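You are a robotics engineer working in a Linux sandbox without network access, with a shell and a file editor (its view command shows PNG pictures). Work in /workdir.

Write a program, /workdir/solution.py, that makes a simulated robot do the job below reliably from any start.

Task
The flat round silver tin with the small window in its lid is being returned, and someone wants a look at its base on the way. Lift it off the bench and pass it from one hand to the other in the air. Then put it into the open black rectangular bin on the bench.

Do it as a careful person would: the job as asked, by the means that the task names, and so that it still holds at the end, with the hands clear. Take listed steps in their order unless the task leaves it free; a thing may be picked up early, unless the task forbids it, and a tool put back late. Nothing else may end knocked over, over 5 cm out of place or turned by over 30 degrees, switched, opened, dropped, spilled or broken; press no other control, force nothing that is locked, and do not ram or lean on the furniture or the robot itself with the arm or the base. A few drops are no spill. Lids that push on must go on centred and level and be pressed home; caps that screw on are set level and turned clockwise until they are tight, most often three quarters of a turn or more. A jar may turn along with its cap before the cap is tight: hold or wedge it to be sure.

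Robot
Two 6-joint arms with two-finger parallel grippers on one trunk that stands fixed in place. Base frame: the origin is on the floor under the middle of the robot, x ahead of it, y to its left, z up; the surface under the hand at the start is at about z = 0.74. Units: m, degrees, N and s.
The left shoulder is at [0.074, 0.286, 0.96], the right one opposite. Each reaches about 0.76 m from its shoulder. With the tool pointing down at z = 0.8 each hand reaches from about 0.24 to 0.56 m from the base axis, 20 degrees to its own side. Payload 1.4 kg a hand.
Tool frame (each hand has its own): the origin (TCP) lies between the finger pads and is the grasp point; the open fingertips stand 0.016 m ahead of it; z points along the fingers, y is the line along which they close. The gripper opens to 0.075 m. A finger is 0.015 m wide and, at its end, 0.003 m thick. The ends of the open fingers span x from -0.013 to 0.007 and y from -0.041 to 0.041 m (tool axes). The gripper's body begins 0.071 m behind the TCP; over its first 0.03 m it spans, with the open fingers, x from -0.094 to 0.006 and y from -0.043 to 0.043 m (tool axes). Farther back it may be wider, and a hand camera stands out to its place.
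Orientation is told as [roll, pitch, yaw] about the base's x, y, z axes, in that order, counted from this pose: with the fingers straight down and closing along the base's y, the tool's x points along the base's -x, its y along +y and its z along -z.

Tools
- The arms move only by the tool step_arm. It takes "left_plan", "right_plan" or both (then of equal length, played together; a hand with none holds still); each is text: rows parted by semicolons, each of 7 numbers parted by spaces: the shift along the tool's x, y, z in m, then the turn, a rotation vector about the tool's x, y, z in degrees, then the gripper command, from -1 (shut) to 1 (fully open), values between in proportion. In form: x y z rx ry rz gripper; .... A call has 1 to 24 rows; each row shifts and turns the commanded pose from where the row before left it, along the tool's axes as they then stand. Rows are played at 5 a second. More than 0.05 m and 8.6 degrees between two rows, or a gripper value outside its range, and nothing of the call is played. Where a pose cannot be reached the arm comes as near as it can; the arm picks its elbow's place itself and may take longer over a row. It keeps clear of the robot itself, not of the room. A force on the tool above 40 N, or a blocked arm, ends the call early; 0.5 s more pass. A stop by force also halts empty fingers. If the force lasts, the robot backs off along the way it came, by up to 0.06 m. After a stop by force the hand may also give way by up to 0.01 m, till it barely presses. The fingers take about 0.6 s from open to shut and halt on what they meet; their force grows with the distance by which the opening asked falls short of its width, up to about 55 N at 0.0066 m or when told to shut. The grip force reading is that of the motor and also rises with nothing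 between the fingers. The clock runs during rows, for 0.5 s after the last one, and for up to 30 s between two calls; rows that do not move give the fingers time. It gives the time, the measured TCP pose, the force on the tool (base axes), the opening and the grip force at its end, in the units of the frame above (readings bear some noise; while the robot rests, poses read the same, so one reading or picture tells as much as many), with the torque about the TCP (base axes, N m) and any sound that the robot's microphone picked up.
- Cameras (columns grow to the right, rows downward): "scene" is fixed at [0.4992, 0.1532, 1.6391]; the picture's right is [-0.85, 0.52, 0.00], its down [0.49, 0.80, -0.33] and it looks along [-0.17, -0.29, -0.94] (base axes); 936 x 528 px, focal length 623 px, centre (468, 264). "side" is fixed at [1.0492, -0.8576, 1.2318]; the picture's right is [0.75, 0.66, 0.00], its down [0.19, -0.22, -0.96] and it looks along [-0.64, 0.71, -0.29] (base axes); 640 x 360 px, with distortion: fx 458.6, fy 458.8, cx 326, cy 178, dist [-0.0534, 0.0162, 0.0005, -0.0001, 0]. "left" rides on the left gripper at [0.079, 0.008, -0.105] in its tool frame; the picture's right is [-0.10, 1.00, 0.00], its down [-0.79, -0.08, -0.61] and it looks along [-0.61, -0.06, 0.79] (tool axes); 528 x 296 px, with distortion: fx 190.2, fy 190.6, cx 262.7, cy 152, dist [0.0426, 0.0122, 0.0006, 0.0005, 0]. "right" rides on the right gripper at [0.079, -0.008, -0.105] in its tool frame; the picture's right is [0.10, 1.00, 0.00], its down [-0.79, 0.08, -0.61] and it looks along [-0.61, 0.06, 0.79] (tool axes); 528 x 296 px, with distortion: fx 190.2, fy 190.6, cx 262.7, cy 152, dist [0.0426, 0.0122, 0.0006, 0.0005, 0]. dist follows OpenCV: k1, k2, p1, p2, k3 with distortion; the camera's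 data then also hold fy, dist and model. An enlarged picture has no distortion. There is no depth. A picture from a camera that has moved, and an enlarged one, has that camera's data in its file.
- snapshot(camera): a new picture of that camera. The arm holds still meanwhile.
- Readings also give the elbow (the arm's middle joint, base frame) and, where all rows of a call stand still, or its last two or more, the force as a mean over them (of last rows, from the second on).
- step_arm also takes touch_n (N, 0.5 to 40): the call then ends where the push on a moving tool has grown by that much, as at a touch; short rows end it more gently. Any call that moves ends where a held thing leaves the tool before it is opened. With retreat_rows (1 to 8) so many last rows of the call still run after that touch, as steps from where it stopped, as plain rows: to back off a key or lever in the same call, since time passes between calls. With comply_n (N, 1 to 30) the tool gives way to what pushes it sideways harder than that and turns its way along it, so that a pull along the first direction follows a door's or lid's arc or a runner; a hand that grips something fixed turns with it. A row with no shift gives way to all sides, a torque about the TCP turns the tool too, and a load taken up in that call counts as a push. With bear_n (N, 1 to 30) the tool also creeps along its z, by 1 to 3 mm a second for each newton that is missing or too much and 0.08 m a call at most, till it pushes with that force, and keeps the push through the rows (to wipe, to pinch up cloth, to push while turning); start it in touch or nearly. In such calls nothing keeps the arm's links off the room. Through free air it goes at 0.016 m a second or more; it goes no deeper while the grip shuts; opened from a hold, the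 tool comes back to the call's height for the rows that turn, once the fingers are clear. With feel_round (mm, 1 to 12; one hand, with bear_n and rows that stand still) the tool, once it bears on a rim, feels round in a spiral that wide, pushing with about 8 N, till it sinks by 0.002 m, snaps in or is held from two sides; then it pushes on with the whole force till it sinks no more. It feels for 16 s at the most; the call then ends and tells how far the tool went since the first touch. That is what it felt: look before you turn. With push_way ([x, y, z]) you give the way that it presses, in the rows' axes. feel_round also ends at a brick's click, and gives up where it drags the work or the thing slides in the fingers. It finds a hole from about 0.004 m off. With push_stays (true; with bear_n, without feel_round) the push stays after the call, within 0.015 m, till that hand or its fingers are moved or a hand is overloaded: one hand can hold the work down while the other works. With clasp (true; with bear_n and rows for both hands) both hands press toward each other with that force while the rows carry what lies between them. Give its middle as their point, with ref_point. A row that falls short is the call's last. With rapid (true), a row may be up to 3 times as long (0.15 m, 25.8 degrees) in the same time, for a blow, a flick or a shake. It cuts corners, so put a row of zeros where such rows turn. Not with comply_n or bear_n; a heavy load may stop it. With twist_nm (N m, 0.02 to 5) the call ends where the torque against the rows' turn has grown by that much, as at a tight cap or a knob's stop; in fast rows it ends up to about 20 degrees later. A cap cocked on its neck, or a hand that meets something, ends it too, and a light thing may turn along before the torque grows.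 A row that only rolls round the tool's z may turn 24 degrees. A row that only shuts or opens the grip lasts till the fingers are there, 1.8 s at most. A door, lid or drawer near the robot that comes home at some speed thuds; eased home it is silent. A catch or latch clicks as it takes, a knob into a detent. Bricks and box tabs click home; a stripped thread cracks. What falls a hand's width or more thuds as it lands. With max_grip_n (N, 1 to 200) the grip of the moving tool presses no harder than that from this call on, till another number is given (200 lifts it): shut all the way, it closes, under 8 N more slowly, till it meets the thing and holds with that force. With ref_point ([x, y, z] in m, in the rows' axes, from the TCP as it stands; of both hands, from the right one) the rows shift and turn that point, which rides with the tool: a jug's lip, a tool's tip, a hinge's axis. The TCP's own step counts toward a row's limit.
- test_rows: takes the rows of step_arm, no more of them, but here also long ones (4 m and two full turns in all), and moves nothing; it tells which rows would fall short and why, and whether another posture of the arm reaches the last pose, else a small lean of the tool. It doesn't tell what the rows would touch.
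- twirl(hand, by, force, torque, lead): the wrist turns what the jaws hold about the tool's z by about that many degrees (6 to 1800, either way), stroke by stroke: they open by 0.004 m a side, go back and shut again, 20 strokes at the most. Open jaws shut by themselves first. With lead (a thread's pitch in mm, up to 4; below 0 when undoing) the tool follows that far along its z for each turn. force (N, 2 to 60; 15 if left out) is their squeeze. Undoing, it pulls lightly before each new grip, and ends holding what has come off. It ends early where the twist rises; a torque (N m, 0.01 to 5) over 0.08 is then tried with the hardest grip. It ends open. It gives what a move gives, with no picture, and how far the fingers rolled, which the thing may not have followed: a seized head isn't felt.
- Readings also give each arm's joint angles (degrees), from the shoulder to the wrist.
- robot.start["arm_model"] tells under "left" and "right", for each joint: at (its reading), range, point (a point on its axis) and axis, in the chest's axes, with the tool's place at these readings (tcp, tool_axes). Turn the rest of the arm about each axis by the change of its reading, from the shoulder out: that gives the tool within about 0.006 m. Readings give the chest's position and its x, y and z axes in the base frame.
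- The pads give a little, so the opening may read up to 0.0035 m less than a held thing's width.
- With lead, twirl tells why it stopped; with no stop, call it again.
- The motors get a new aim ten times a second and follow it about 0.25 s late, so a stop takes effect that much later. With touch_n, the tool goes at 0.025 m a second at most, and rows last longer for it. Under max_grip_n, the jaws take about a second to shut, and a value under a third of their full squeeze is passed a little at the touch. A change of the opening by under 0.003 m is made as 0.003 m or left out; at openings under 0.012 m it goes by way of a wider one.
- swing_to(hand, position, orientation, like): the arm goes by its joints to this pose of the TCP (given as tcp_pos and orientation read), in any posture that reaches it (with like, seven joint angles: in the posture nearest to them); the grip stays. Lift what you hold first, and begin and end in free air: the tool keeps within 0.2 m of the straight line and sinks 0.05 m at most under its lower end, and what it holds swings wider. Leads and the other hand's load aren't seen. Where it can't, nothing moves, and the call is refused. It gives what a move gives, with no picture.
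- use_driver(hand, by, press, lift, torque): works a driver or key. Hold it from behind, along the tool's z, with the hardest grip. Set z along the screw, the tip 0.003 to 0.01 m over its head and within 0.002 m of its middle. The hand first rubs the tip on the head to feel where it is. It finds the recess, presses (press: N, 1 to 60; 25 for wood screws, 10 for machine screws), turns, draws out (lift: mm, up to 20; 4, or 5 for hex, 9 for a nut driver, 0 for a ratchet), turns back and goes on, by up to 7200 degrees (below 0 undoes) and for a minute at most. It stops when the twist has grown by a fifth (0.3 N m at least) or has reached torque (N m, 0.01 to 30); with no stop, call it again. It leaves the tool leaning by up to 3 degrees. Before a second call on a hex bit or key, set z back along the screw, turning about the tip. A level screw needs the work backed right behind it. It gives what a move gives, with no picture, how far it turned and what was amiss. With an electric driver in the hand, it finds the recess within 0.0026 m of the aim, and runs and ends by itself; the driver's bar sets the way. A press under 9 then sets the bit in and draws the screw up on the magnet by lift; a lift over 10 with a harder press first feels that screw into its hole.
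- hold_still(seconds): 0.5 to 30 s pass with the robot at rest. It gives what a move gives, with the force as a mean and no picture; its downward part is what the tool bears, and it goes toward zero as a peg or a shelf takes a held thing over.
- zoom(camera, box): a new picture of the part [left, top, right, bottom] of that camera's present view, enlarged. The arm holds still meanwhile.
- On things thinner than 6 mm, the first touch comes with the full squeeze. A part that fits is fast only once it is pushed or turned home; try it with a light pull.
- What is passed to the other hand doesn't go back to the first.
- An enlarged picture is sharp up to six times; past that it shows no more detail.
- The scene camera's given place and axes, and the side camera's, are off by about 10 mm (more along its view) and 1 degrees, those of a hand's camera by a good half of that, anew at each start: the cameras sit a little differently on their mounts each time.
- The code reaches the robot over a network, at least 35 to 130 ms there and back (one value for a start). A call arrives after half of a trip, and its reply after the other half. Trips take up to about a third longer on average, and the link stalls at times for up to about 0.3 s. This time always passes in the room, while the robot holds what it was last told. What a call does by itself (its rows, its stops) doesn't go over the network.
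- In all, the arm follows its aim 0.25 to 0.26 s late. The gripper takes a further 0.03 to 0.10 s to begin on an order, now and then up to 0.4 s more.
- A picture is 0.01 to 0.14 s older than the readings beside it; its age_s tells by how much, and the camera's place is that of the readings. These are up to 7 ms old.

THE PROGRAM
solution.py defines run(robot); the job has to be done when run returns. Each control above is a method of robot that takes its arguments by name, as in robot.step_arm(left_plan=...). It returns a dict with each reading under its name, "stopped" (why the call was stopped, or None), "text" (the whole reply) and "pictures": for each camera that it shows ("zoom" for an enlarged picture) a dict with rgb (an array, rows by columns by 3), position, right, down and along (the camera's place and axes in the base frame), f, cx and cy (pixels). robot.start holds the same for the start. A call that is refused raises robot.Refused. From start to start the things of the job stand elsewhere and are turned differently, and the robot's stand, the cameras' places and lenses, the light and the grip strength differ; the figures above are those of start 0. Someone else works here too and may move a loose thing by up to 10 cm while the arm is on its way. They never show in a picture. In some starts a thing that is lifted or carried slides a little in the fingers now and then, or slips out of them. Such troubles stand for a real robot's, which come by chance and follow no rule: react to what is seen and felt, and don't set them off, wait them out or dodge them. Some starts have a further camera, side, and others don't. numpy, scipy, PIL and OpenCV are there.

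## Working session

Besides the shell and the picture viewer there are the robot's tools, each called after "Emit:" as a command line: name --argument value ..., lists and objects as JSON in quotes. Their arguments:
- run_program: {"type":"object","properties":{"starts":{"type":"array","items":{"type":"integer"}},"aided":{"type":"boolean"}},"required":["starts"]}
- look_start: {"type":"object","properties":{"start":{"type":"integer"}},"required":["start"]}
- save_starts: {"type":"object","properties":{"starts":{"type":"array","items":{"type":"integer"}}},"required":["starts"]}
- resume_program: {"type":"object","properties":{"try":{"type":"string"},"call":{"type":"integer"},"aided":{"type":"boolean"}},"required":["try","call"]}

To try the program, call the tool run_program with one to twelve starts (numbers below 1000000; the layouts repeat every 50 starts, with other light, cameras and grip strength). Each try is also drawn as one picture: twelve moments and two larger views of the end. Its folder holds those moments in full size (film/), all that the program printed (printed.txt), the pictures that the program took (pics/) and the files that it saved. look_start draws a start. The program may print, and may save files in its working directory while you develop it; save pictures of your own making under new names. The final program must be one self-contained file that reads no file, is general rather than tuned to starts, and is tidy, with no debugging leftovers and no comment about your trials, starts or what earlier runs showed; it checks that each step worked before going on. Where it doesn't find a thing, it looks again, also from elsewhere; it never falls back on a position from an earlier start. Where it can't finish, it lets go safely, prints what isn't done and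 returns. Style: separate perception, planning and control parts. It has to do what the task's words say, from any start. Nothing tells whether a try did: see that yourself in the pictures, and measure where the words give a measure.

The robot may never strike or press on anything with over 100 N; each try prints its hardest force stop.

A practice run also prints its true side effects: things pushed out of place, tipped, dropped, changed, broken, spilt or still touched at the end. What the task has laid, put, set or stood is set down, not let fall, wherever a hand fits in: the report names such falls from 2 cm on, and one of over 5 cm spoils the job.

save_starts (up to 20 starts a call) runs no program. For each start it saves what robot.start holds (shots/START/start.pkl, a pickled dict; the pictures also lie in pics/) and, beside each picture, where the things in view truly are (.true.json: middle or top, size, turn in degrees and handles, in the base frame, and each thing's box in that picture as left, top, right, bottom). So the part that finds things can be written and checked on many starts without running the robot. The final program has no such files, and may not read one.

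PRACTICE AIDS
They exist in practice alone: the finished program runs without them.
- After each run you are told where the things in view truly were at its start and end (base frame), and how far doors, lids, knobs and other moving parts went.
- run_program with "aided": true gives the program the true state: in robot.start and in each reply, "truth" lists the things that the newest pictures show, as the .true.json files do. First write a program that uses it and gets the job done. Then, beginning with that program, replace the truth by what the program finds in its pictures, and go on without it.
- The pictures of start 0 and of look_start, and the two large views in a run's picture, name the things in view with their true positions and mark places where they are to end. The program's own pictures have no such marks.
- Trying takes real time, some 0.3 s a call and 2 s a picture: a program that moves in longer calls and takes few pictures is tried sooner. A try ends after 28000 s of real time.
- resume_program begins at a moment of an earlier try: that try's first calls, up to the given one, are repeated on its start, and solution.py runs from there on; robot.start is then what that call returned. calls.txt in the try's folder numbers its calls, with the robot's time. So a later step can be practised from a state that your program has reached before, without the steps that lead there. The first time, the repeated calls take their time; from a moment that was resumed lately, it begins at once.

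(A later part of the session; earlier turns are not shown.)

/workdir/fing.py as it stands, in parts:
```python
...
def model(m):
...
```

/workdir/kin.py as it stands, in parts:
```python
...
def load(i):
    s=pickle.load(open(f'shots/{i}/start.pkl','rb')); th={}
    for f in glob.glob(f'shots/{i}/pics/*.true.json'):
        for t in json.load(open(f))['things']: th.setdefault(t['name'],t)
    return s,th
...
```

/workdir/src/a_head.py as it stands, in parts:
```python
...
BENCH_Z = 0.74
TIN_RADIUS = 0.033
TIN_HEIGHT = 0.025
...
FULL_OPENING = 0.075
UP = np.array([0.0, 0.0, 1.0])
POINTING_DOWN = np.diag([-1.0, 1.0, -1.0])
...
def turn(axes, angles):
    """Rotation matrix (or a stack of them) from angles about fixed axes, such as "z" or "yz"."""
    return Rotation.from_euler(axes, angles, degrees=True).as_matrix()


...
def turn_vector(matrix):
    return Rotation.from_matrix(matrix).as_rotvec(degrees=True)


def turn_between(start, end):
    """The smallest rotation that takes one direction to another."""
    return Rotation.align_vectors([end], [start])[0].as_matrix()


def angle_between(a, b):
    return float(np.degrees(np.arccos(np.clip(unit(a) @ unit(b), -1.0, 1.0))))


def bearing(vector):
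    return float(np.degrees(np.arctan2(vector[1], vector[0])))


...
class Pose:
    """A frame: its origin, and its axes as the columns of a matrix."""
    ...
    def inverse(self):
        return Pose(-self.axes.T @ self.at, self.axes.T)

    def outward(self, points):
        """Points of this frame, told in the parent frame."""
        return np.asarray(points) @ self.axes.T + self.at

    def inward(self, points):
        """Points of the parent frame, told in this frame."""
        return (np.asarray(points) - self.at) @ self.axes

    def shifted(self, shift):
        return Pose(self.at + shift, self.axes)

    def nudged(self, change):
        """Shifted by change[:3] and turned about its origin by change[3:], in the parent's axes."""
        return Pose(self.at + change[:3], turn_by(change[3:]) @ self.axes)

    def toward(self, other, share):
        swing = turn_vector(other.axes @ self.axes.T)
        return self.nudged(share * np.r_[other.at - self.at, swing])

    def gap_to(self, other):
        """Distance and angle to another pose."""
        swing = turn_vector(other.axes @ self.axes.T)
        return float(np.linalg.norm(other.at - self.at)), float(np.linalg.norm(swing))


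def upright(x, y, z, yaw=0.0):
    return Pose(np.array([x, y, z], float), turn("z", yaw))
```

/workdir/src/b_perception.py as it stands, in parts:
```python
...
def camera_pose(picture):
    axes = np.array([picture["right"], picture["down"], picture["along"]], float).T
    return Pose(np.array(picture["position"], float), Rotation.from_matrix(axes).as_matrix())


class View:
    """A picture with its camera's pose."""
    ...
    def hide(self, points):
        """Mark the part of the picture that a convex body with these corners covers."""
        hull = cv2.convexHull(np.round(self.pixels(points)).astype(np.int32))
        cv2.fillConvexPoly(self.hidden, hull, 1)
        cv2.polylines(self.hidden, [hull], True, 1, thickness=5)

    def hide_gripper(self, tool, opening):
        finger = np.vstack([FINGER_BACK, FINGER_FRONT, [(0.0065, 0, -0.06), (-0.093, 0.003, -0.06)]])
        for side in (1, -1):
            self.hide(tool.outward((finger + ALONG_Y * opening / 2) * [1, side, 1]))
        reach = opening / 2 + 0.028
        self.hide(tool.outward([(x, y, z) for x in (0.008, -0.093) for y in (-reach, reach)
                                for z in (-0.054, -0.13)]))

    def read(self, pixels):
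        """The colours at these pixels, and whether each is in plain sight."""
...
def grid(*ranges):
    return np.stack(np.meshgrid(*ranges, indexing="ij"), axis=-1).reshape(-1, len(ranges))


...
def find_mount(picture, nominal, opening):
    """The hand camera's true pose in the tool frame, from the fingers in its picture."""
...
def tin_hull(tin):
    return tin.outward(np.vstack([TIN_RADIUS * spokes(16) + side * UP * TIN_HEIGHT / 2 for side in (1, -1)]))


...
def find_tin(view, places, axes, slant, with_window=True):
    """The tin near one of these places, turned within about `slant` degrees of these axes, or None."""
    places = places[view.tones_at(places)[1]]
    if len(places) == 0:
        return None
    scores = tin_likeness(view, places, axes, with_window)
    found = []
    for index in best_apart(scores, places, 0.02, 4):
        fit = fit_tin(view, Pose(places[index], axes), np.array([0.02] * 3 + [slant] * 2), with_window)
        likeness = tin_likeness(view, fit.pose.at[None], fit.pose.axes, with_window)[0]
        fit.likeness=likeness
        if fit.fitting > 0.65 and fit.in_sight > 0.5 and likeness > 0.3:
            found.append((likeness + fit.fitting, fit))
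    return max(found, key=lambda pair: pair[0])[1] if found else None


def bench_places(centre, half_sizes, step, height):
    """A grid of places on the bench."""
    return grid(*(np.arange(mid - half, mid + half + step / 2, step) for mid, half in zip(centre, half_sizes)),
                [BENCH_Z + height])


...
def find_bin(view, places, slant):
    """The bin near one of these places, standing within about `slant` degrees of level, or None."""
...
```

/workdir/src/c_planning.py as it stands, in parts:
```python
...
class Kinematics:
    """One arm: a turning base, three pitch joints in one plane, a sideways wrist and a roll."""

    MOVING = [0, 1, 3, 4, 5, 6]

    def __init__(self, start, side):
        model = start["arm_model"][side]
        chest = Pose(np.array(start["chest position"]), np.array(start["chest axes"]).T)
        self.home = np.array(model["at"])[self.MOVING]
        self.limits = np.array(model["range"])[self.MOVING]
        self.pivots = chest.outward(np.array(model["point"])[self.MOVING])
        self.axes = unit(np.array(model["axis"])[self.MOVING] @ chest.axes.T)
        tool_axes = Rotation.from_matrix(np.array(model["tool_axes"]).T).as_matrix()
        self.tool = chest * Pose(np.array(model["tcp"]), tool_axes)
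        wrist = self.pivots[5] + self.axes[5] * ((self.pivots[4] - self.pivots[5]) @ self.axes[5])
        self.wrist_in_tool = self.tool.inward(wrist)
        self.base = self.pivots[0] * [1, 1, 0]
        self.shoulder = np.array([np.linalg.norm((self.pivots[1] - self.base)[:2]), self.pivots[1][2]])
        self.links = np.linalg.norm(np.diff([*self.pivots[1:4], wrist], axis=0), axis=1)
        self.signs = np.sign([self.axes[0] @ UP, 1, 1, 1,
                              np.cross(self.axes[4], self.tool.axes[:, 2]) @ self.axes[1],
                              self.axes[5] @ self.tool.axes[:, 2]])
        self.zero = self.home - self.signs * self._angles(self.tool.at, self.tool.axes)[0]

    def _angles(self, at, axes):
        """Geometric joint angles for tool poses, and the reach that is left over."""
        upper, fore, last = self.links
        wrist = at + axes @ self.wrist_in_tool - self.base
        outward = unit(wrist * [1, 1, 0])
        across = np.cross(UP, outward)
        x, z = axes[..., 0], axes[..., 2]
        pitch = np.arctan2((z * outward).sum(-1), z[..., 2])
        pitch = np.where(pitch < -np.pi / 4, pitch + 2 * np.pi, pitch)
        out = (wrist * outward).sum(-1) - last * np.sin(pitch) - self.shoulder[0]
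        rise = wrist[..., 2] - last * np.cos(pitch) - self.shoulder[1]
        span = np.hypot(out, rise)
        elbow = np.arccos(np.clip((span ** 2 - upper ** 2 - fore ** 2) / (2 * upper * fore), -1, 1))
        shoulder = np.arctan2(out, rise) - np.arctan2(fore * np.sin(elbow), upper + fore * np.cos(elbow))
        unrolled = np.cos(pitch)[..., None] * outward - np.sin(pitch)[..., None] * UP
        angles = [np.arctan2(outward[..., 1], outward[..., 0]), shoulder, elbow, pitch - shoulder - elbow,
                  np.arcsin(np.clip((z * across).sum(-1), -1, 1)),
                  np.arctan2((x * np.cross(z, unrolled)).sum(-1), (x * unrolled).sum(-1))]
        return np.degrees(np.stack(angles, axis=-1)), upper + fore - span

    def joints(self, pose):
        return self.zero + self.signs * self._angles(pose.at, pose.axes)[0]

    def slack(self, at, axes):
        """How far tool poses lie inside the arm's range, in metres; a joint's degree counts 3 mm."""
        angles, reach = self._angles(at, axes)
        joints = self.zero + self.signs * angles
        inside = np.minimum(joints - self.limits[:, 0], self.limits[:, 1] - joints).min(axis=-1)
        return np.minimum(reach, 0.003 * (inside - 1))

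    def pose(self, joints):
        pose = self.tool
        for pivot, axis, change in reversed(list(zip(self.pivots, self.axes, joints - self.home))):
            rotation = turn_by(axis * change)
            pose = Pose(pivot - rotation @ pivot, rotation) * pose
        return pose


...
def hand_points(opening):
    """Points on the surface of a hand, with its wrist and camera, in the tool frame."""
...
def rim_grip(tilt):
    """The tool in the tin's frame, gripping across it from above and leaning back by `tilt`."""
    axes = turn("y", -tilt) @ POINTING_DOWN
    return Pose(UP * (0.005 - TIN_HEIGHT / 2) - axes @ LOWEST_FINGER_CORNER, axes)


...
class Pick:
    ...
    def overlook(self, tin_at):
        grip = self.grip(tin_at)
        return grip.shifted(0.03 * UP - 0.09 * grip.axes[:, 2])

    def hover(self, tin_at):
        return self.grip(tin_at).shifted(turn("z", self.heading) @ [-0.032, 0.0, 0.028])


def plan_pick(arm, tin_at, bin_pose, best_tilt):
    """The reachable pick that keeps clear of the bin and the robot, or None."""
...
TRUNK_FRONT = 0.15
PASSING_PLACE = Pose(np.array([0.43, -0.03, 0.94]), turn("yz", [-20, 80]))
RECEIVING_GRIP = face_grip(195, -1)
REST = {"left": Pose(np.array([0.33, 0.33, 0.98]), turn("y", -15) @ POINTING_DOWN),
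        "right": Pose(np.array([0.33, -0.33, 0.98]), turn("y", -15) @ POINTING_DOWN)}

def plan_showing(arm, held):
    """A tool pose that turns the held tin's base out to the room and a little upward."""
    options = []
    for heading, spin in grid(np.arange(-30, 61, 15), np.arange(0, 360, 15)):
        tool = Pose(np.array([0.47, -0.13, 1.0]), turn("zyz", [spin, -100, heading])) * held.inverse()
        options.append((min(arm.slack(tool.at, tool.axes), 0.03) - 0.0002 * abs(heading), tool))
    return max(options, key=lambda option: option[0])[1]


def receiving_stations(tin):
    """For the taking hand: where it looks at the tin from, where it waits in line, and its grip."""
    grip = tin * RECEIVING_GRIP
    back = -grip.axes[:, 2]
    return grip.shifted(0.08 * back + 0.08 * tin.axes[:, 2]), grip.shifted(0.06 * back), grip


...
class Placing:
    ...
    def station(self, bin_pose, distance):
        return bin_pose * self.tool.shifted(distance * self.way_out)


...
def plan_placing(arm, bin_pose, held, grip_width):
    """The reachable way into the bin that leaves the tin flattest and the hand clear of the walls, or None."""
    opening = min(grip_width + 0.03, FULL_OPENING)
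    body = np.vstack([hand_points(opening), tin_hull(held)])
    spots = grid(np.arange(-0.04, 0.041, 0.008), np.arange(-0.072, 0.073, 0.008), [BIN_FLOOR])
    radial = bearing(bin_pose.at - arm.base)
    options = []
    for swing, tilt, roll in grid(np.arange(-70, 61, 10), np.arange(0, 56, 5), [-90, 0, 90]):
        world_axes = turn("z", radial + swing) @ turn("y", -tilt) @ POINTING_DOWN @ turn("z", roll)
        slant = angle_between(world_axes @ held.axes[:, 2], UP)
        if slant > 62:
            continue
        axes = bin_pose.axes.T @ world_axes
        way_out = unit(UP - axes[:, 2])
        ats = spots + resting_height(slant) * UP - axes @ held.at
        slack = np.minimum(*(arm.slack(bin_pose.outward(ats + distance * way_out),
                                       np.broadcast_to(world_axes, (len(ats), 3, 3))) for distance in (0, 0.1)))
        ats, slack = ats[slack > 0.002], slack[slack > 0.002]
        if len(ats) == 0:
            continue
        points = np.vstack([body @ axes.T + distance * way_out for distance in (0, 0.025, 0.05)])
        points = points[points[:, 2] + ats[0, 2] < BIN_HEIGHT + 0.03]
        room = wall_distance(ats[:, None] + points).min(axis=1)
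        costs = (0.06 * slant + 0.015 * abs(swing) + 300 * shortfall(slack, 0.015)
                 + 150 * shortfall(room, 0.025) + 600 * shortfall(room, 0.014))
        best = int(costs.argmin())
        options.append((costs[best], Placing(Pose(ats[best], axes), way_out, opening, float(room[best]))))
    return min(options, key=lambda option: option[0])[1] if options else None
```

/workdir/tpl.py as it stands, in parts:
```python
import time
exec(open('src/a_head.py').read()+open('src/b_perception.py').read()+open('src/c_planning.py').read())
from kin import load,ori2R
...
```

View /workdir/runs/004_start2/film.png

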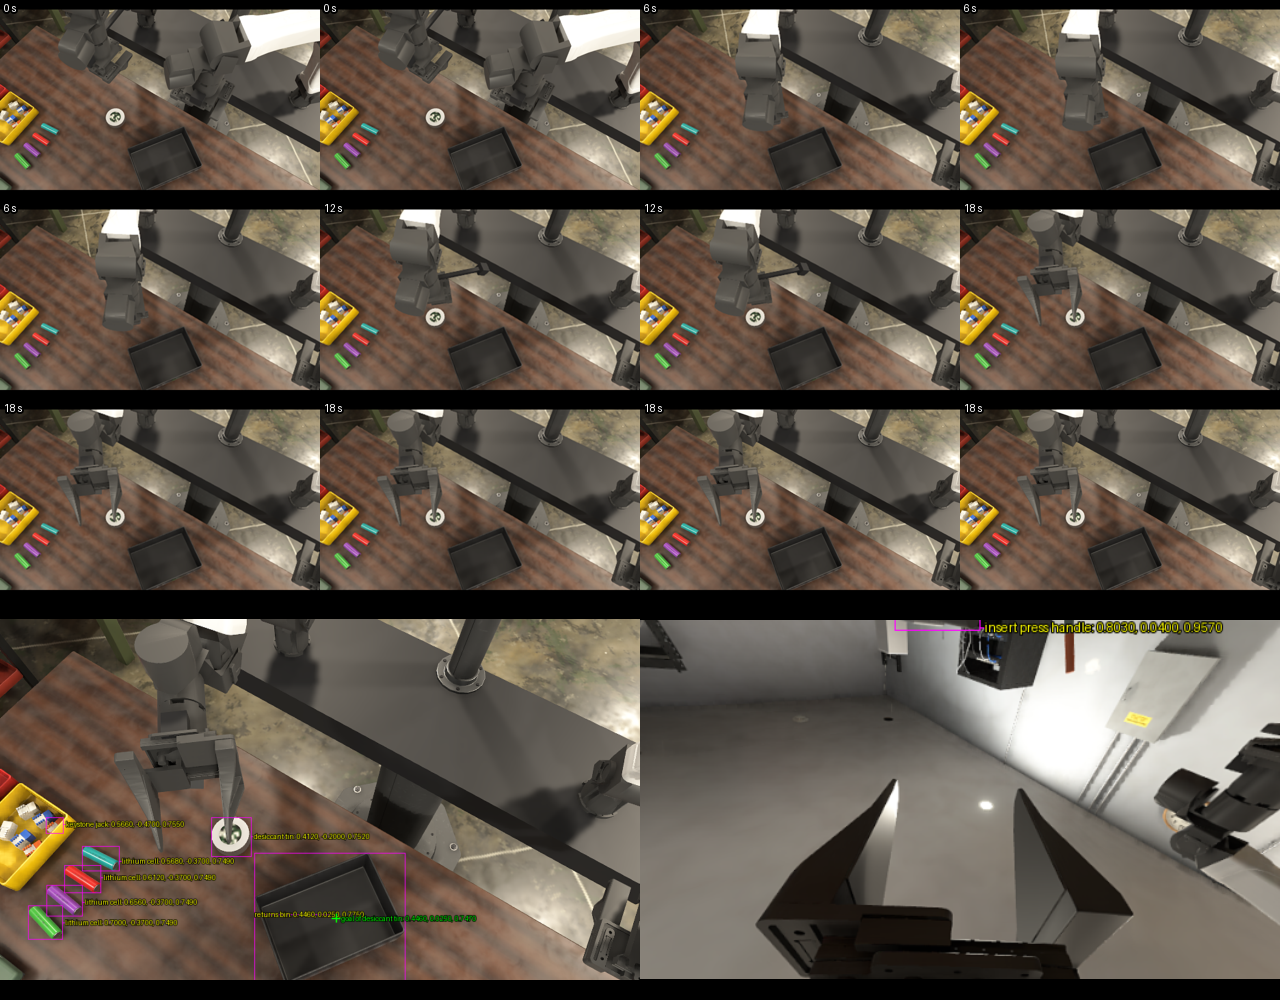

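```bash
cd /workdir && python3 - <<'EOF'
import re
p='src/c_planning.py'; s=open(p).read()
s=s.replace('''    """One arm: a turning base, three pitch joints in one plane, a sideways wrist and a roll."""
''','''    """One arm: a turning base, three pitch joints in one plane, a sideways wrist and a roll.

    `skew` turns the tool's axes as the motors tell them into the axes that it truly has.
    """
''')
s=s.replace('''        self.home = np.array(model["at"])[self.MOVING]
''','''        self.skew = np.eye(3)
        self.home = np.array(model["at"])[self.MOVING]
''')
s=s.replace('''        upper, fore, last = self.links
''','''        upper, fore, last = self.links
        axes = axes @ self.skew.T
''')
s=s.replace('''        pose = self.tool
        for pivot''','''        pose = self.tool.turned(self.skew)
        for pivot''')
open(p,'w').write(s)
p='src/a_head.py'; s=open(p).read()
s=s.replace('''    def nudged(self, change):''','''    def turned(self, rotation):
        """Turned about its own axes."""
        return Pose(self.at, self.axes @ rotation)

    def nudged(self, change):''')
open(p,'w').write(s)
p='src/b_perception.py'; s=open(p).read()
s=s.replace("        fit.likeness=likeness\n","")
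open(p,'w').write(s)
EOF
cat > src/d_control.py <<'EOF'


# ======================================================================================
# Control
# ======================================================================================

ROWS_PER_CALL = 24
ROW_SHIFT = 0.04
ROW_TURN = 7.5
GRIP_FORCE = 35


class Setback(Exception):
    """A step did not work out."""


def evenly_along(path, pace):
    """Poses along `path` (a function of 0 to 1) that lie one row apart at this share of full speed."""
    shares = np.linspace(0, 1, 25)
    poses = [path(share) for share in shares]
    gaps = np.array([a.gap_to(b) for a, b in zip(poses, poses[1:])])
    rows = np.r_[0, np.cumsum((gaps / [ROW_SHIFT, ROW_TURN]).max(axis=1) / pace + 1e-9)]
    marks = np.linspace(0, rows[-1], int(rows[-1]) + 2)
    return [path(share) for share in np.interp(marks, rows, shares)]


class Hand:
    """One arm with its gripper and camera. `held` is the tin's pose in the tool frame, or None."""

    def __init__(self, robot, side):
        self.robot, self.side = robot, side
        self.arm = Kinematics(robot.start, side)
        self.asked_opening = FULL_OPENING
        self.held = None
        self.held_width = 0.0
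        self._note(robot.start)
        picture = robot.start["pictures"][side]
        self.told_mount = self.reading.inverse() * camera_pose(picture)
        self.mount = find_mount(picture, self.told_mount, self.opening).pose

    @property
    def pose(self):
        return self.reading.turned(self.arm.skew)

    def _note(self, reply):
        self.reading = Pose(np.array(reply[f"{self.side}_tcp_pos"]),
                            turn("xyz", reply[f"{self.side}_orientation"]) @ POINTING_DOWN)
        self.opening = reply[f"{self.side}_grip_width"]

    def _play(self, poses, **limits):
        """Lead the tool from the first of these poses through the others; tell why it stopped, if it did."""
        poses = [pose.turned(self.arm.skew.T) for pose in poses]
        grip = 2 * self.asked_opening / FULL_OPENING - 1
        rows = [" ".join(f"{value:.5f}" for value in (*step.at, *turn_vector(step.axes), grip))
                for step in (a.inverse() * b for a, b in zip(poses, poses[1:]))]
        for first in range(0, len(rows), ROWS_PER_CALL):
            plan = "; ".join(rows[first:first + ROWS_PER_CALL])
            reply = self.robot.step_arm(**{f"{self.side}_plan": plan}, **limits)
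            self._note(reply)
            self.check_hold()
            if reply["stopped"]:
                return reply["stopped"]
        return None

    def check_hold(self):
        if self.held is not None and self.opening < 0.6 * self.held_width:
            self.held = None
            raise Setback(f"the tin slipped out of the {self.side} hand")

    def wait(self, seconds):
        self._note(self.robot.hold_still(seconds=seconds))
        self.check_hold()

    def slide(self, goal, pace=1.0, **limits):
        """Move in a straight line; tell why the move stopped, if it did."""
        start = self.pose
        return self._play(evenly_along(lambda share: start.toward(goal, share), pace), **limits)

    def settle(self, goal, within=0.0015, pace=1.0):
        """Move in a straight line, and make up for what the soft joints fall short."""
        for _ in range(4):
            if self.slide(goal, pace):
                raise Setback(f"the {self.side} arm was stopped on its way")
            distance, angle = self.pose.gap_to(goal)
            if distance < within and angle < 2:
                return
        if distance > 0.02 or angle > 10:
            raise Setback(f"the {self.side} arm can't get to where it is needed")

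    def travel(self, goal, within=0.008):
        """Move with all joints turning evenly, which keeps them in range."""
        start, end = self.arm.joints(self.pose), self.arm.joints(goal)
        if self._play(evenly_along(lambda share: self.arm.pose(start + share * (end - start)), 1.0)):
            raise Setback(f"the {self.side} arm was stopped on its way")
        if self.pose.gap_to(goal)[0] > within:
            self.settle(goal, within)

    def feel_toward(self, goal, force, early):
        """Creep to `goal` or to a touch at most `early` before it; tell whether it came that far."""
        for _ in range(4):
            before = self.pose
            touched = self.slide(goal, 0.12, touch_n=force)
            if not touched or self.pose.gap_to(goal)[0] < early:
                return True
            if self.pose.gap_to(before)[0] < 0.001:
                break
        return False

    def open(self, opening=FULL_OPENING):
        self.held, self.asked_opening = None, opening
        self._play([self.pose] * 2)

    def shut_on(self, held, width):
        """Shut the fingers; tell whether they now hold something as wide as expected."""
        self.asked_opening = 0.0
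        self._play([self.pose] * 2, max_grip_n=GRIP_FORCE)
        self.wait(0.5)
        if -0.0055 < self.opening - width < 0.003:
            self.held, self.held_width = held, self.opening
        return self.held is not None

    def look(self):
        picture = self.robot.snapshot(camera=self.side)["pictures"][self.side]
        self.reading = camera_pose(picture) * self.told_mount.inverse()
        view = View(picture, self.pose * self.mount)
        view.hide_gripper(self.pose, self.opening)
        if self.held is not None:
            view.hide(tin_hull(self.pose * self.held))
        return view

    def level_by(self, seen):
        """Learn the tool's skew from a thing that truly stands level; tell where that thing then is."""
        in_tool = self.pose.inverse() * seen
        self.arm.skew = self.reading.axes.T @ turn_between(seen.axes[:, 2], UP) @ self.pose.axes
        return self.pose * in_tool
EOF
cat > src/e_job.py <<'EOF'


# ======================================================================================
# The job
# ======================================================================================

def run(robot):
    left, right = Hand(robot, "left"), Hand(robot, "right")
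    picture = robot.start["pictures"]["scene"]
    view = View(picture, camera_pose(picture))
    tin = find_tin(view, bench_places((0.52, -0.1), (0.3, 0.35), 0.005, TIN_HEIGHT / 2), np.eye(3), 1.0).pose
    bin_pose = find_bin(view, bench_places((0.52, 0.08), (0.22, 0.25), 0.01, 0), 1.0).pose
    tin_at = np.r_[tin.at[:2], BENCH_Z + TIN_HEIGHT / 2]
    bin_pose = upright(*bin_pose.at[:2], BENCH_Z, bearing(bin_pose.axes[:, 0]))
    note("scene", tin=tin_at, bin=bin_pose)
    left.travel(REST["left"])
    pick = plan_pick(right.arm, tin_at, bin_pose, 35)
    right.travel(pick.overlook(tin_at))
    for reach in (0.13, 0.03, 0.02):
        seen = find_tin(right.look(), bench_places(tin_at[:2], (reach, reach), 0.005, tin_at[2] - BENCH_Z), np.eye(3), 5.0)
        note("pick look", hand=right, seen=seen)
        if seen:
            tin_at = right.level_by(seen.pose).at
        if reach == 0.13:
            pick = plan_pick(right.arm, tin_at, bin_pose, 35)
            note("pick", pick=pick)
        right.settle(pick.hover(tin_at))
    note("reached", ok=right.feel_toward(pick.grip(tin_at), 10, 0.005), gap=right.pose.inward(pick.grip(tin_at).at))
    right.look()
    note("shut", ok=right.shut_on(right.pose.inverse() * upright(*tin_at, pick.heading), 2 * TIN_RADIUS), w=right.opening)
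    right.slide(right.pose.shifted(0.13 * UP))
    right.look()
    right.travel(plan_showing(right.arm, right.held))
    right.wait(2)
    robot.snapshot(camera="scene")
    right.travel(PASSING_PLACE * right.held.inverse())
    tin = right.pose * right.held
    left.travel(receiving_stations(tin)[0])
    for _ in range(2):
        seen = find_tin(left.look(), tin.at + grid(*[np.arange(-0.05, 0.051, 0.005)] * 3), tin.axes, 7.0)
        note("pass look", hand=left, seen=seen, expected=tin)
        if seen:
            tin = Pose(seen.pose.at, turn_between(tin.axes[:, 2], seen.pose.axes[:, 2]) @ tin.axes)
            left.settle(receiving_stations(tin)[0], 0.004)
    _, in_line, grip = receiving_stations(tin)
    left.settle(in_line, 0.004)
    left.look()
    note("reached", ok=left.feel_toward(grip, 10, 0.005), gap=left.pose.inward(grip.at))
    left.look()
    note("shut", ok=left.shut_on(left.pose.inverse() * tin, TIN_HEIGHT), w=left.opening)
    robot.snapshot(camera="scene")
    tin_now = right.pose * right.held
    right.open()
    right.slide(right.pose.shifted(tin_now.axes @ [-0.06, 0, 0.04]), 0.5)
    right.travel(REST["right"])
    left.wait(0.5)
    placing = plan_placing(left.arm, bin_pose, left.held, left.opening)
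    left.travel(placing.station(bin_pose, 0.13))
    for reach in (0.12, 0.03):
        seen = find_bin(left.look(), bench_places(bin_pose.at[:2], (reach, reach), 0.01, bin_pose.at[2] - BENCH_Z), 5.0)
        note("bin look", hand=left, seen=seen)
        if seen:
            bin_pose = left.level_by(seen.pose)
        if reach == 0.12:
            placing = plan_placing(left.arm, bin_pose, left.held, left.opening)
            note("placing", room=placing.room, tilt=angle_between(placing.tool.axes[:, 2], -UP))
            left.travel(placing.station(bin_pose, 0.085))
        left.settle(placing.station(bin_pose, 0.085), 0.002)
    left.settle(placing.station(bin_pose, 0.025), 0.002, 0.4)
    note("reached", ok=left.feel_toward(placing.station(bin_pose, 0).shifted(-0.004 * UP), 6, 0.01), gap=left.pose.at - placing.station(bin_pose, 0).at)
    left.look()
    left.open(placing.opening)
    left.look()
    left.slide(placing.station(bin_pose, 0.05), 0.2)
    left.slide(placing.station(bin_pose, 0.13), 0.6)
    left.look()
    left.travel(REST["left"])
EOF
cat > src/z_dev.py <<'EOF'


# ---- development only ----
import pickle as _pickle, time as _time, traceback as _tb
np.set_printoptions(precision=1, suppress=True, linewidth=200)
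_LOG = []
_TRUTH = {}

def _fmt(v):
    if isinstance(v, Pose):
        return "(%s z%s yaw %.0f)" % (v.at * 1000, v.axes[:, 2] * 57.3, bearing(v.axes[:, 0]))
    if isinstance(v, Sighting):
        return "%s sight %.2f fit %.2f" % (_fmt(v.pose), v.in_sight, v.fitting)
    if isinstance(v, Hand):
        return "%s skew %s" % (_fmt(v.pose), turn_vector(v.arm.skew))
    if isinstance(v, np.ndarray):
        return str(v * 1000)
    if isinstance(v, float):
        return "%.4f" % v
    return str(v)

def note(what, **values):
    print("##", what, " ".join("%s=%s" % (k, _fmt(v)) for k, v in values.items()))

class _Proxy:
    def __init__(self, robot):
        self._robot, self.start, self.Refused = robot, robot.start, robot.Refused
        _LOG.append(("start", {}, robot.start))
    def __getattr__(self, name):
        def call(**kw):
            reply = getattr(self._robot, name)(**kw)
            _LOG.append((name, kw, reply))
            n = len(_LOG) - 1
            if name in ("step_arm", "hold_still"):
                side = "left" if "left_plan" in kw else "right"
                odd = {k: v for k, v in reply.items() if not k.startswith(("left_", "right_", "chest", "left joints", "right joints")) and k not in ("text", "t", "pictures", "truth") and v}
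                print("%3d t%5.1f %s %s rows %d %s at %s F %s w %.1f/%.1f q %s %s" % (n, reply["t"], name[:4], side[0], kw.get(side + "_plan", "").count(";") + 1,
                      {k: v for k, v in kw.items() if "plan" not in k} or "", np.array(reply[side + "_tcp_pos"]) * 1000, reply[side + "_wrist_force"],
                      reply["left_grip_width"] * 1000, reply["right_grip_width"] * 1000, np.round(reply[side + "_joint angles"]).astype(int)[[0, 1, 3, 4, 5, 6]], odd or ""))
            else:
                t = [x for x in reply.get("truth", []) if x["name"] in ("desiccant tin", "returns bin")] if isinstance(reply.get("truth"), list) else []
                print("%3d %s %s" % (n, name, kw), " ".join("%s %s yaw %s tilt %s" % (x["name"][-3:], x["centre"], x["yaw"], x["tilt"]) for x in t))
            return reply
        return call

_run = run
def run(robot):
    try:
        _run(_Proxy(robot))
    except Exception:
        print(_tb.format_exc())
    _pickle.dump(_LOG, open("log.pkl", "wb"))
EOF
cat > build.sh <<'EOF'
#!/bin/bash
# build.sh dev|final
cd /workdir
if [ "$1" = dev ]; then cat src/[a-e]_*.py src/z_dev.py > solution.py
else cat src/[a-e]_*.py | grep -v '^\s*note(' > solution.py; fi
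python3 -c "import ast;ast.parse(open('solution.py').read())" && wc -l solution.py
EOF
chmod +x build.sh
cat > lib.py <<'EOF'
import glob,pickle,sys,time
exec(''.join(open(f).read() for f in sorted(glob.glob('/workdir/src/[a-d]_*.py'))))
from kin import load,ori2R
np.set_printoptions(precision=1,suppress=True,linewidth=200)
EOF
cat > t5.py <<'EOF'
from lib import *
s,_=load(0); KR=Kinematics(s,'right'); KL=Kinematics(s,'left')
for a in (20,35,50):
  held=rim_grip(a).inverse()
  for P in ([0.47,-0.13,0.94],[0.5,-0.13,0.97],[0.53,-0.13,0.97],[0.53,-0.13,1.0],[0.5,-0.1,1.0]):
   for el in (-90,-100):
    o=[]
    for heading, spin in grid(np.arange(-30, 61, 15), np.arange(0, 360, 15)):
        tool = Pose(np.array(P), turn("zyz", [spin, el, heading])) * held.inverse()
        o.append((KR.slack(tool.at,tool.axes),heading,spin,KR.joints(tool),tool.outward(hand_points(.066))[:,2].min()))
    b=max(o,key=lambda x:x[0]); print(a,P,el,'%.3f'%b[0],b[1:4],'%.3f'%b[4])
EOF
python3 t5.py
```

```text
20 [0.47, -0.13, 0.94] -90 0.056 (np.int64(-30), np.int64(105), array([ 45.2,  33. , 134.3, -68.3, 145.5, -96.7])) 0.863
20 [0.47, -0.13, 0.94] -100 -0.012 (np.int64(-30), np.int64(120), array([  45.1,   42.1,  133.2,  -84.7,  147.8, -121. ])) 0.838
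20 [0.5, -0.13, 0.97] -90 0.058 (np.int64(-30), np.int64(105), array([ 41.9,  29.6, 128.4, -59.7, 142.3, -97.5])) 0.893
20 [0.5, -0.13, 0.97] -100 0.004 (np.int64(-30), np.int64(105), array([  41.6,   40.2,  128.2,  -85.6,  142.1, -113.1])) 0.878
20 [0.53, -0.13, 0.97] -90 0.056 (np.int64(-30), np.int64(105), array([ 39. ,  32.9, 122.3, -57.5, 139.4, -98.2])) 0.893
20 [0.53, -0.13, 0.97] -100 0.013 (np.int64(-30), np.int64(105), array([  38.7,   42.6,  122.1,  -81.4,  139.2, -112.5])) 0.878
20 [0.53, -0.13, 1.0] -90 0.075 (np.int64(-30), np.int64(90), array([ 39. ,  30. , 122.2, -62.1, 139. , -90. ])) 0.939
20 [0.53, -0.13, 1.0] -100 0.021 (np.int64(-15), np.int64(105), array([  34.6,   31.5,  132.6,  -79.1,  120.1, -110. ])) 0.908
20 [0.5, -0.1, 1.0] -90 0.074 (np.int64(-30), np.int64(90), array([ 45.2,  29.6, 122.8, -62.4, 145.2, -90. ])) 0.939
20 [0.5, -0.1, 1.0] -100 0.019 (np.int64(-15), np.int64(105), array([  41.4,   31. ,  133.9,  -80.4,  126.9, -110.7])) 0.908
35 [0.47, -0.13, 0.94] -90 0.055 (np.int64(-30), np.int64(105), array([ 41.2,  24.7, 144.6, -68.6, 126.6, -96. ])) 0.870
35 [0.47, -0.13, 0.94] -100 0.022 (np.int64(-30), np.int64(210), array([  46.5,   40.1,   93.3,   57.9,  159.3, -109.6])) 0.856
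35 [0.5, -0.13, 0.97] -90 0.061 (np.int64(-30), np.int64(105), array([ 37.7,  20.8, 138.1, -58.7, 123.2, -96.7])) 0.900
35 [0.5, -0.13, 0.97] -100 0.025 (np.int64(0), np.int64(255), array([ 40.7,  33. , 133.2, -75.4, 164.3, 108.8])) 0.883
35 [0.53, -0.13, 0.97] -90 0.059 (np.int64(-30), np.int64(105), array([ 34.8,  24.5, 132. , -56.7, 120.3, -97.3])) 0.900
35 [0.53, -0.13, 0.97] -100 0.028 (np.int64(-30), np.int64(105), array([  34.8,   33.2,  133.1,  -76.1,  121.1, -107.8])) 0.883
35 [0.53, -0.13, 1.0] -90 0.062 (np.int64(30), np.int64(90), array([  4.8,  24.2, 132.3, -66.5,  29.8, -90. ])) 0.939
35 [0.53, -0.13, 1.0] -100 0.028 (np.int64(-30), np.int64(105), array([  34.8,   26.8,  132.8,  -69.3,  121.1, -107.8])) 0.913
35 [0.5, -0.1, 1.0] -90 0.063 (np.int64(-30), np.int64(105), array([ 41.6,  18. , 131.6, -48.8, 127. , -95.9])) 0.930
35 [0.5, -0.1, 1.0] -100 0.028 (np.int64(-30), np.int64(105), array([  41.7,   26.1,  134. ,  -69.9,  128. , -107.8])) 0.913
50 [0.47, -0.13, 0.94] -90 0.060 (np.int64(-30), np.int64(105), array([ 33.9,  17.3, 151.6, -67.1, 104.6, -96.8])) 0.878
50 [0.47, -0.13, 0.94] -100 0.030 (np.int64(-30), np.int64(210), array([  45.1,   43.6,   77.4,   77.1,  145.2, -104.1])) 0.881
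50 [0.5, -0.13, 0.97] -90 0.059 (np.int64(-30), np.int64(105), array([ 30.7,  13.4, 144.3, -56. , 101.5, -97.4])) 0.908
50 [0.5, -0.13, 0.97] -100 0.032 (np.int64(-30), np.int64(105), array([  31.2,   21.7,  146.3,  -73.1,  103.1, -106.2])) 0.890
50 [0.53, -0.13, 0.97] -90 0.057 (np.int64(-30), np.int64(105), array([ 28.1,  17.7, 138. , -54.2,  98.8, -98. ])) 0.908
50 [0.53, -0.13, 0.97] -100 0.032 (np.int64(-30), np.int64(105), array([  28.4,   25.1,  139.9,  -70.1,  100.4, -106.4])) 0.890
50 [0.53, -0.13, 1.0] -90 0.062 (np.int64(15), np.int64(90), array([  4.5,  24.3, 132.1, -66.4,  29.5, -90. ])) 0.939
50 [0.53, -0.13, 1.0] -100 0.032 (np.int64(-30), np.int64(105), array([  28.4,   18.3,  138.9,  -62.3,  100.4, -106.4])) 0.920
50 [0.5, -0.1, 1.0] -90 0.062 (np.int64(-30), np.int64(105), array([ 35.4,  10.1, 138.2, -46.3, 106. , -96.4])) 0.938
50 [0.5, -0.1, 1.0] -100 0.034 (np.int64(-30), np.int64(105), array([  35.8,   16.8,  141.2,  -62.9,  107.8, -105.8])) 0.920
```

```bash
cd /workdir && python3 - <<'EOF'
p='src/c_planning.py'; s=open(p).read()
old=s[s.index('def plan_showing'):s.index('def receiving_stations')]
new='''def plan_showing(arm, held):
    """A tool pose that turns the held tin's base out to the room."""
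    options = []
    for heading, spin in grid(np.arange(-30, 31, 15), np.arange(60, 301, 15)):
        tool = Pose(SHOWING_PLACE, turn("zyz", [spin, -90, heading])) * held.inverse()
        options.append((min(arm.slack(tool.at, tool.axes), 0.045) - 0.0002 * abs(heading) - 0.00002 * spin, tool))
    return max(options, key=lambda option: option[0])[1]


'''
s=s.replace(old,new).replace('PASSING_PLACE = Pose','SHOWING_PLACE = np.array([0.50, -0.13, 0.97])\nPASSING_PLACE = Pose',1)
s=s.replace("for distance in (0, 0.1)))","for distance in (0, 0.13)))")
open(p,'w').write(s)
EOF
./build.sh dev
```

```text
931 solution.py
```

Emit:
run_program --starts '[2]' --aided true

```text
start 2: the program ran to its end; ended at 67 s after 55 calls; force stops 0; side effects: none; picture: runs/005_start2/film.png
truly, at the start (base frame, m): desiccant tin middle [0.412, -0.2, 0.752], turned 130.0 degrees; returns bin middle [0.446, 0.025, 0.775], turned 55.0 degrees; lithium cell middle [0.568, -0.37, 0.749], turned -83.0 degrees; lithium cell middle [0.612, -0.37, 0.749], turned -88.0 degrees; keystone jack middle [0.566, -0.47, 0.755], turned -98.0 degrees; lithium cell middle [0.656, -0.37, 0.749], turned -93.0 degrees; keystone jack middle [0.567, -0.501, 0.755], turned -107.0 degrees
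truly, at the end (base frame, m): desiccant tin middle [0.467, -0.006, 0.756], turned -96.0 degrees; returns bin middle [0.446, 0.025, 0.775], turned 55.0 degrees; white test lead middle [0.551, 0.324, 0.743]; lithium cell middle [0.568, -0.37, 0.749], turned -83.0 degrees; keystone jack middle [0.566, -0.47, 0.755], turned -98.0 degrees; lithium cell middle [0.612, -0.37, 0.749], turned -88.0 degrees; keystone jack middle [0.567, -0.501, 0.755], turned -107.0 degrees; green test lead middle [0.621, 0.324, 0.743]; keystone jack middle [0.571, -0.537, 0.755], turned -114.0 degrees; keystone jack middle [0.618, -0.472, 0.755], turned -108.0 degrees; lithium cell middle [0.656, -0.37, 0.749], turned -93.0 degrees; keystone jack middle [0.616, -0.505, 0.755], turned -97.0 degrees; jacks bin middle [0.615, -0.51, 0.762], turned -90.0 degrees; green lead first plug middle [0.642, 0.448, 0.746], turned 0.0 degrees; keystone jack middle [0.62, -0.541, 0.755], turned -65.0 degrees; lithium cell middle [0.7, -0.37, 0.749], turned -98.0 degrees
truly, parts that move: insert press power switch turns from -24 (shut) to 24 (open) degrees: -24 at the start, -24 to -24 on the way, -24 at the end; insert press handle slides from 0 (shut) to 62 (open) mm: -0 at the start, -0 to -0 on the way, -0 at the end
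3] 
 37 t 45.1 step r rows 12  at [ 330.4 -331.2  978.9] F [4.6, -0.3, 1.8] w 24.6/75.0 q [ -8  -3 107  62  86  -7] 
 38 t 46.2 hold r rows 1 {'seconds': 0.5} at [ 330.4 -331.2  978.8] F [2.4, 0.7, 0.0] w 24.6/75.0 q [ -8  -3 107  62  86  -7] 
 39 t 49.8 step l rows 11  at [433.7  -1.9 899.9] F [0.9, -0.6, -0.9] w 24.6/75.0 q [ 36  21 108  19  97  99] 
 40 t 50.8 step l rows 1  at [438.6  -6.3 919.9] F [0.1, 2.6, -0.2] w 24.6/75.0 q [ 36  19 106  20  96  99] 
 41 snapshot {'camera': 'left'} tin [0.446, -0.009, 0.903] yaw -106.0 tilt 55 bin [0.446, 0.025, 0.775] yaw 55.0 tilt 0
## bin look hand=([438.8  -7.  919.6] z[ 29.9 -13.7 -46.9] yaw -115) skew [0. 0. 0.] seen=([455.1  28.  739.3] z[-5.  -0.5 57.1] yaw 52) sight 0.81 fit 0.72
## placing room=0.0195 tilt=30.0000
 42 t 52.9 step l rows 2  at [433.8   1.4 888.6] F [2.4, -0.7, 0.4] w 24.6/75.0 q [ 38  20 112  15 104 108] 
 43 t 53.7 step l rows 1  at [433.8   2.8 875.1] F [0.2, 0.5, 1.9] w 24.6/75.0 q [ 39  22 112  15 105 108] 
 44 t 54.4 step l rows 1  at [433.7   3.6 874.8] F [-1.6, 1.1, -0.1] w 24.6/75.0 q [ 39  22 112  15 105 108] 
 45 snapshot {'camera': 'left'} tin [0.442, 0.002, 0.858] yaw -98.0 tilt 56 bin [0.446, 0.025, 0.775] yaw 55.0 tilt 0
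## bin look hand=([434.1   3.  875. ] z[ 27.5  -7.6 -49.7] yaw -106) skew [-4.3  2.1 -1.4] seen=None
 46 t 55.4 step l rows 1  at [434.    4.1 874.9] F [-1.8, 0.1, 0.1] w 24.6/75.0 q [ 39  22 112  15 105 108] 
 47 t 56.7 step l rows 4  at [449.   -1.3 819.4] F [-3.9, 3.3, 1.5] w 24.6/75.0 q [ 38  32 112   5 104 108] 
 48 t 58.6 step l rows 7 {'touch_n': 6} at [456.5  -5.1 794.1] F [-4.2, 2.1, 1.9] w 24.6/75.0 q [ 37  37 112  -2 103 106] 
## reached ok=True gap=[ 1.3 -2.7 -0.1]
 49 snapshot {'camera': 'left'} tin [0.465, -0.006, 0.778] yaw -98.0 tilt 55 bin [0.446, 0.025, 0.775] yaw 55.0 tilt 0
 50 t 60.5 step l rows 1  at [455.9  -5.7 794.3] F [0.3, -0.1, -0.2] w 54.6/75.0 q [ 37  37 112  -1 103 106] 
 51 snapshot {'camera': 'left'} tin [0.458, -0.004, 0.775] yaw -96.0 tilt 41 bin [0.446, 0.025, 0.775] yaw 55.0 tilt 0
 52 t 62.5 step l rows 7  at [445.6   2.7 835.3] F [4.4, -2.0, -2.0] w 54.6/75.0 q [ 37  29 112   7 104 107] 
 53 t 64.0 step l rows 4  at [421.3   8.3 917.8] F [-1.7, 3.5, -3.6] w 54.6/75.0 q [ 39  16 109  24 105 108] 
 54 snapshot {'camera': 'left'} tin [0.467, -0.006, 0.756] yaw -96.0 tilt 0 bin [0.446, 0.025, 0.775] yaw 55.0 tilt 0
 55 t 67.0 step l rows 11  at [329.1 329.3 980.7] F [4.8, -0.3, 2.1] w 54.6/75.0 q [ -9  -6 110  60  83 -10]
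```

```bash
cd /workdir && head -52 runs/005_start2/printed.txt | cut -c1-260
```

```text
## scene tin=[ 429.8 -204.7  752.5] bin=([459.7  18.3 740. ] z[ 0.   0.  57.3] yaw 55)
  1 t  3.2 step l rows 8  at [329.6 331.  979.9] F [3.5, -0.3, 2.4] w 75.0/75.0 q [ -6  -4 108  62  89  -6] 
  2 t  5.2 step r rows 6  at [ 376.9 -218.8  864.3] F [0.5, -1.9, 0.0] w 75.0/75.0 q [ 14  -1 138   9  90   0] 
  3 snapshot {'camera': 'right'} tin [0.412, -0.2, 0.752] yaw 130.0 tilt 0 bin [0.446, 0.025, 0.775] yaw 55.0 tilt 0
## pick look hand=([ 376.9 -218.4  864.3] z[ 31.4   8.2 -47.2] yaw -166) skew [0. 0. 0.] seen=([ 408.6 -197.5  751.2] z[ 1.1 -1.2 57.3] yaw 0) sight 1.00 fit 0.69
## pick pick=Pick(heading=np.float64(15.945568324626311), tilt=np.float64(35.0))
  4 t  6.7 step r rows 2  at [ 378.6 -211.5  793.7] F [-2.2, -1.5, 3.9] w 75.0/75.0 q [ 15  13 144 -12  89   0] 
  5 t  7.4 step r rows 1  at [ 375.8 -210.5  788.1] F [-1.8, -1.0, 0.7] w 75.0/75.0 q [ 15  14 144 -12  88   0] 
  6 snapshot {'camera': 'right'} tin [0.412, -0.2, 0.752] yaw 130.0 tilt 0 bin [0.446, 0.025, 0.775] yaw 55.0 tilt 0
## pick look hand=([ 375.7 -210.3  788.2] z[ 31.7   9.2 -46.9] yaw -164) skew [ 1.2 -0.8 -0.8] seen=([ 410.9 -199.3  750.9] z[-0.2 -0.1 57.3] yaw -0) sight 1.00 fit 0.79
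  7 t  8.2 step r rows 1  at [ 374.9 -209.6  787. ] F [0.0, -1.7, 1.6] w 75.0/75.0 q [ 15  14 144 -12  88   0] 
  8 t  9.0 step r rows 1  at [ 374.8 -208.5  786.5] F [-1.2, -1.0, 0.5] w 75.0/75.0 q [ 15  14 144 -13  88   0] 
  9 t  9.7 step r rows 1  at [ 376.5 -207.8  787.5] F [-1.0, -0.9, 0.1] w 75.0/75.0 q [ 15  14 144 -13  88   0] 
 10 snapshot {'camera': 'right'} tin [0.412, -0.2, 0.752] yaw 130.0 tilt 0 bin [0.446, 0.025, 0.775] yaw 55.0 tilt 0
## pick look hand=([ 376.3 -207.9  787.8] z[ 31.7   9.2 -46.9] yaw -164) skew [ 1.2 -0.5 -0.8] seen=([ 410.8 -199.7  750.9] z[ 0.2  0.2 57.3] yaw -0) sight 1.00 fit 0.81
 11 t 10.6 step r rows 1  at [ 375.1 -209.1  787. ] F [-2.2, -0.5, -0.3] w 75.0/75.0 q [ 15  14 144 -12  88   0] 
 12 t 11.3 step r rows 1  at [ 377.6 -208.8  788.5] F [3.2, 0.7, -1.0] w 75.0/75.0 q [ 15  14 144 -12  89   0] 
 13 t 13.7 step r rows 9 {'touch_n': 10} at [ 405.1 -201.5  762.1] F [-4.5, -1.3, 3.4] w 75.0/75.0 q [ 15  24 138 -16  89   0] 
## reached ok=True gap=[-0.9  0.3  2.7]
 14 snapshot {'camera': 'right'} tin [0.412, -0.2, 0.752] yaw 130.0 tilt 0 bin [0.446, 0.025, 0.775] yaw 55.0 tilt 0
 15 t 14.9 step r rows 1 {'max_grip_n': 35} at [ 405.4 -201.8  761.9] F [-3.1, -0.7, 0.9] w 75.0/65.0 q [ 15  24 138 -16  89   0] 
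 16 t 15.9 hold r rows 1 {'seconds': 0.5} at [ 405.4 -201.8  761.9] F [-3.3, -0.2, 0.7] w 75.0/65.0 q [ 15  24 138 -16  89   0] 
## shut ok=True w=0.0650
 17 t 17.3 step r rows 4  at [ 401.2 -203.2  883.4] F [1.2, 0.3, -3.6] w 75.0/65.0 q [ 15   4 127  16  88   0] 
 18 snapshot {'camera': 'right'} tin [0.407, -0.201, 0.873] yaw 130.0 tilt 1 bin [0.446, 0.025, 0.775] yaw 55.0 tilt 0
 19 t 21.1 step r rows 16  at [ 491.7 -133.3  977.3] F [1.7, -0.8, 2.7] w 75.0/65.0 q [ 31  15 144 -60 103 -99] 
 20 t 23.7 hold r rows 1 {'seconds': 2} at [ 491.6 -133.2  977.2] F [1.0, -1.3, 1.8] w 75.0/65.0 q [ 31  15 144 -60 103 -99] 
 21 snapshot {'camera': 'scene'} tin [0.5, -0.13, 0.98] yaw -107.0 tilt 90 bin [0.446, 0.025, 0.775] yaw 55.0 tilt 0
 22 t 26.9 step r rows 13  at [425.2 -39.7 946.9] F [-2.4, 0.7, -2.9] w 75.0/65.0 q [ 24  16 104  23  48 -42] 
 23 t 29.7 step l rows 11  at [ 404.4   35.4 1046.3] F [-2.2, 0.4, -0.8] w 75.0/65.0 q [ 16  14 105  12  29  46] 
 24 snapshot {'camera': 'left'} tin [0.426, -0.026, 0.937] yaw -166.0 tilt 18 bin [0.446, 0.025, 0.775] yaw 55.0 tilt 0
## pass look hand=([ 404.3   35.8 1046.5] z[  6.6 -54.  -18. ] yaw -175) skew [0. 0. 0.] seen=None expected=([427.4 -30.5 939. ] z[ -4.5 -18.6  54. ] yaw 81)
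 25 snapshot {'camera': 'left'} tin [0.426, -0.026, 0.937] yaw -166.0 tilt 18 bin [0.446, 0.025, 0.775] yaw 55.0 tilt 0
## pass look hand=([ 404.2   35.8 1046.5] z[  6.6 -54.  -18. ] yaw -175) skew [0. 0. 0.] seen=([439.  -33.6 930.6] z[ -6.8 -15.3  54.8] yaw 81) sight 1.00 fit 0.65 expected=([427.4 -30.5 939. ] z[ -4.5 -18.6  54. ] yaw 81)
 26 t 31.0 step l rows 1  at [ 418.2   34.7 1035.9] F [3.8, -0.1, 0.9] w 75.0/65.0 q [ 15  18 106   3  25  48] 
 27 t 31.8 step l rows 1  at [ 416.1   37.9 1029. ] F [1.3, -0.3, 0.7] w 75.0/65.0 q [ 14  18 107   2  25  48] 
 28 t 32.9 step l rows 3  at [428.5  39.1 953.2] F [-0.7, 0.4, 2.2] w 75.0/65.0 q [ 14  28 112 -12  25  47] 
 29 snapshot {'camera': 'left'} tin [0.426, -0.026, 0.937] yaw -166.0 tilt 18 bin [0.446, 0.025, 0.775] yaw 55.0 tilt 0
 30 t 36.1 step l rows 13 {'touch_n': 10} at [429.5 -12.6 931.7] F [-1.8, 1.9, 0.5] w 75.0/65.0 q [ 21  34 110 -23  30  55] 
## reached ok=True gap=[-4.8 -3.4  4.5]
 31 snapshot {'camera': 'left'} tin [0.426, -0.026, 0.937] yaw -166.0 tilt 18 bin [0.446, 0.025, 0.775] yaw 55.0 tilt 0
 32 t 38.8 step l rows 1 {'max_grip_n': 35} at [428.9 -15.5 937. ] F [1.5, 0.8, 1.1] w 24.6/65.0 q [ 21  34 109 -24  29  56] 
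 33 t 39.8 hold r rows 1 {'seconds': 0.5} at [424.8 -40.2 944.2] F [-2.4, -0.4, -2.7] w 24.6/65.0 q [ 24  17 104  23  48 -42] 
## shut ok=True w=0.0246
 34 snapshot {'camera': 'scene'} tin [0.425, -0.027, 0.934] yaw -166.0 tilt 14 bin [0.446, 0.025, 0.775] yaw 55.0 tilt 0
 35 t 40.8 step r rows 1  at [425.4 -39.3 946.7] F [-3.2, -0.8, -0.4] w 24.6/75.0 q [ 24  17 104  23  47 -42] 
 36 t 42.2 step r rows 4  at [ 419.4 -105.3  965.9] F [4.1, 2.7, -1.3] w 24.6/75.0 q [ 14  11 105  34  42 -53] 
 37 t 45.1 step r rows 12  at [ 330.4 -331.2  978.9] F [4.6, -0.3, 1.8] w 24.6/75.0 q [ -8  -3 107  62  86  -7] 
 38 t 46.2 hold r rows 1 {'seconds': 0.5} at [ 330.4 -331.2  978.8] F [2.4, 0.7, 0.0] w 24.6/75.0 q [ -8  -3 107  62  86  -7] 
 39 t 49.8 step l rows 11  at [433.7  -1.9 899.9] F [0.9, -0.6, -0.9] w 24.6/75.0 q [ 36  21 108  19  97  99] 
 40 t 50.8 step l rows 1  at [438.6  -6.3 919.9] F [0.1, 2.6, -0.2] w 24.6/75.0 q [ 36  19 106  20  96  99] 
 41 snapshot {'camera': 'left'} tin [0.446, -0.009, 0.903] yaw -106.0 tilt 55 bin [0.446, 0.025, 0.775] yaw 55.0 tilt 0
```

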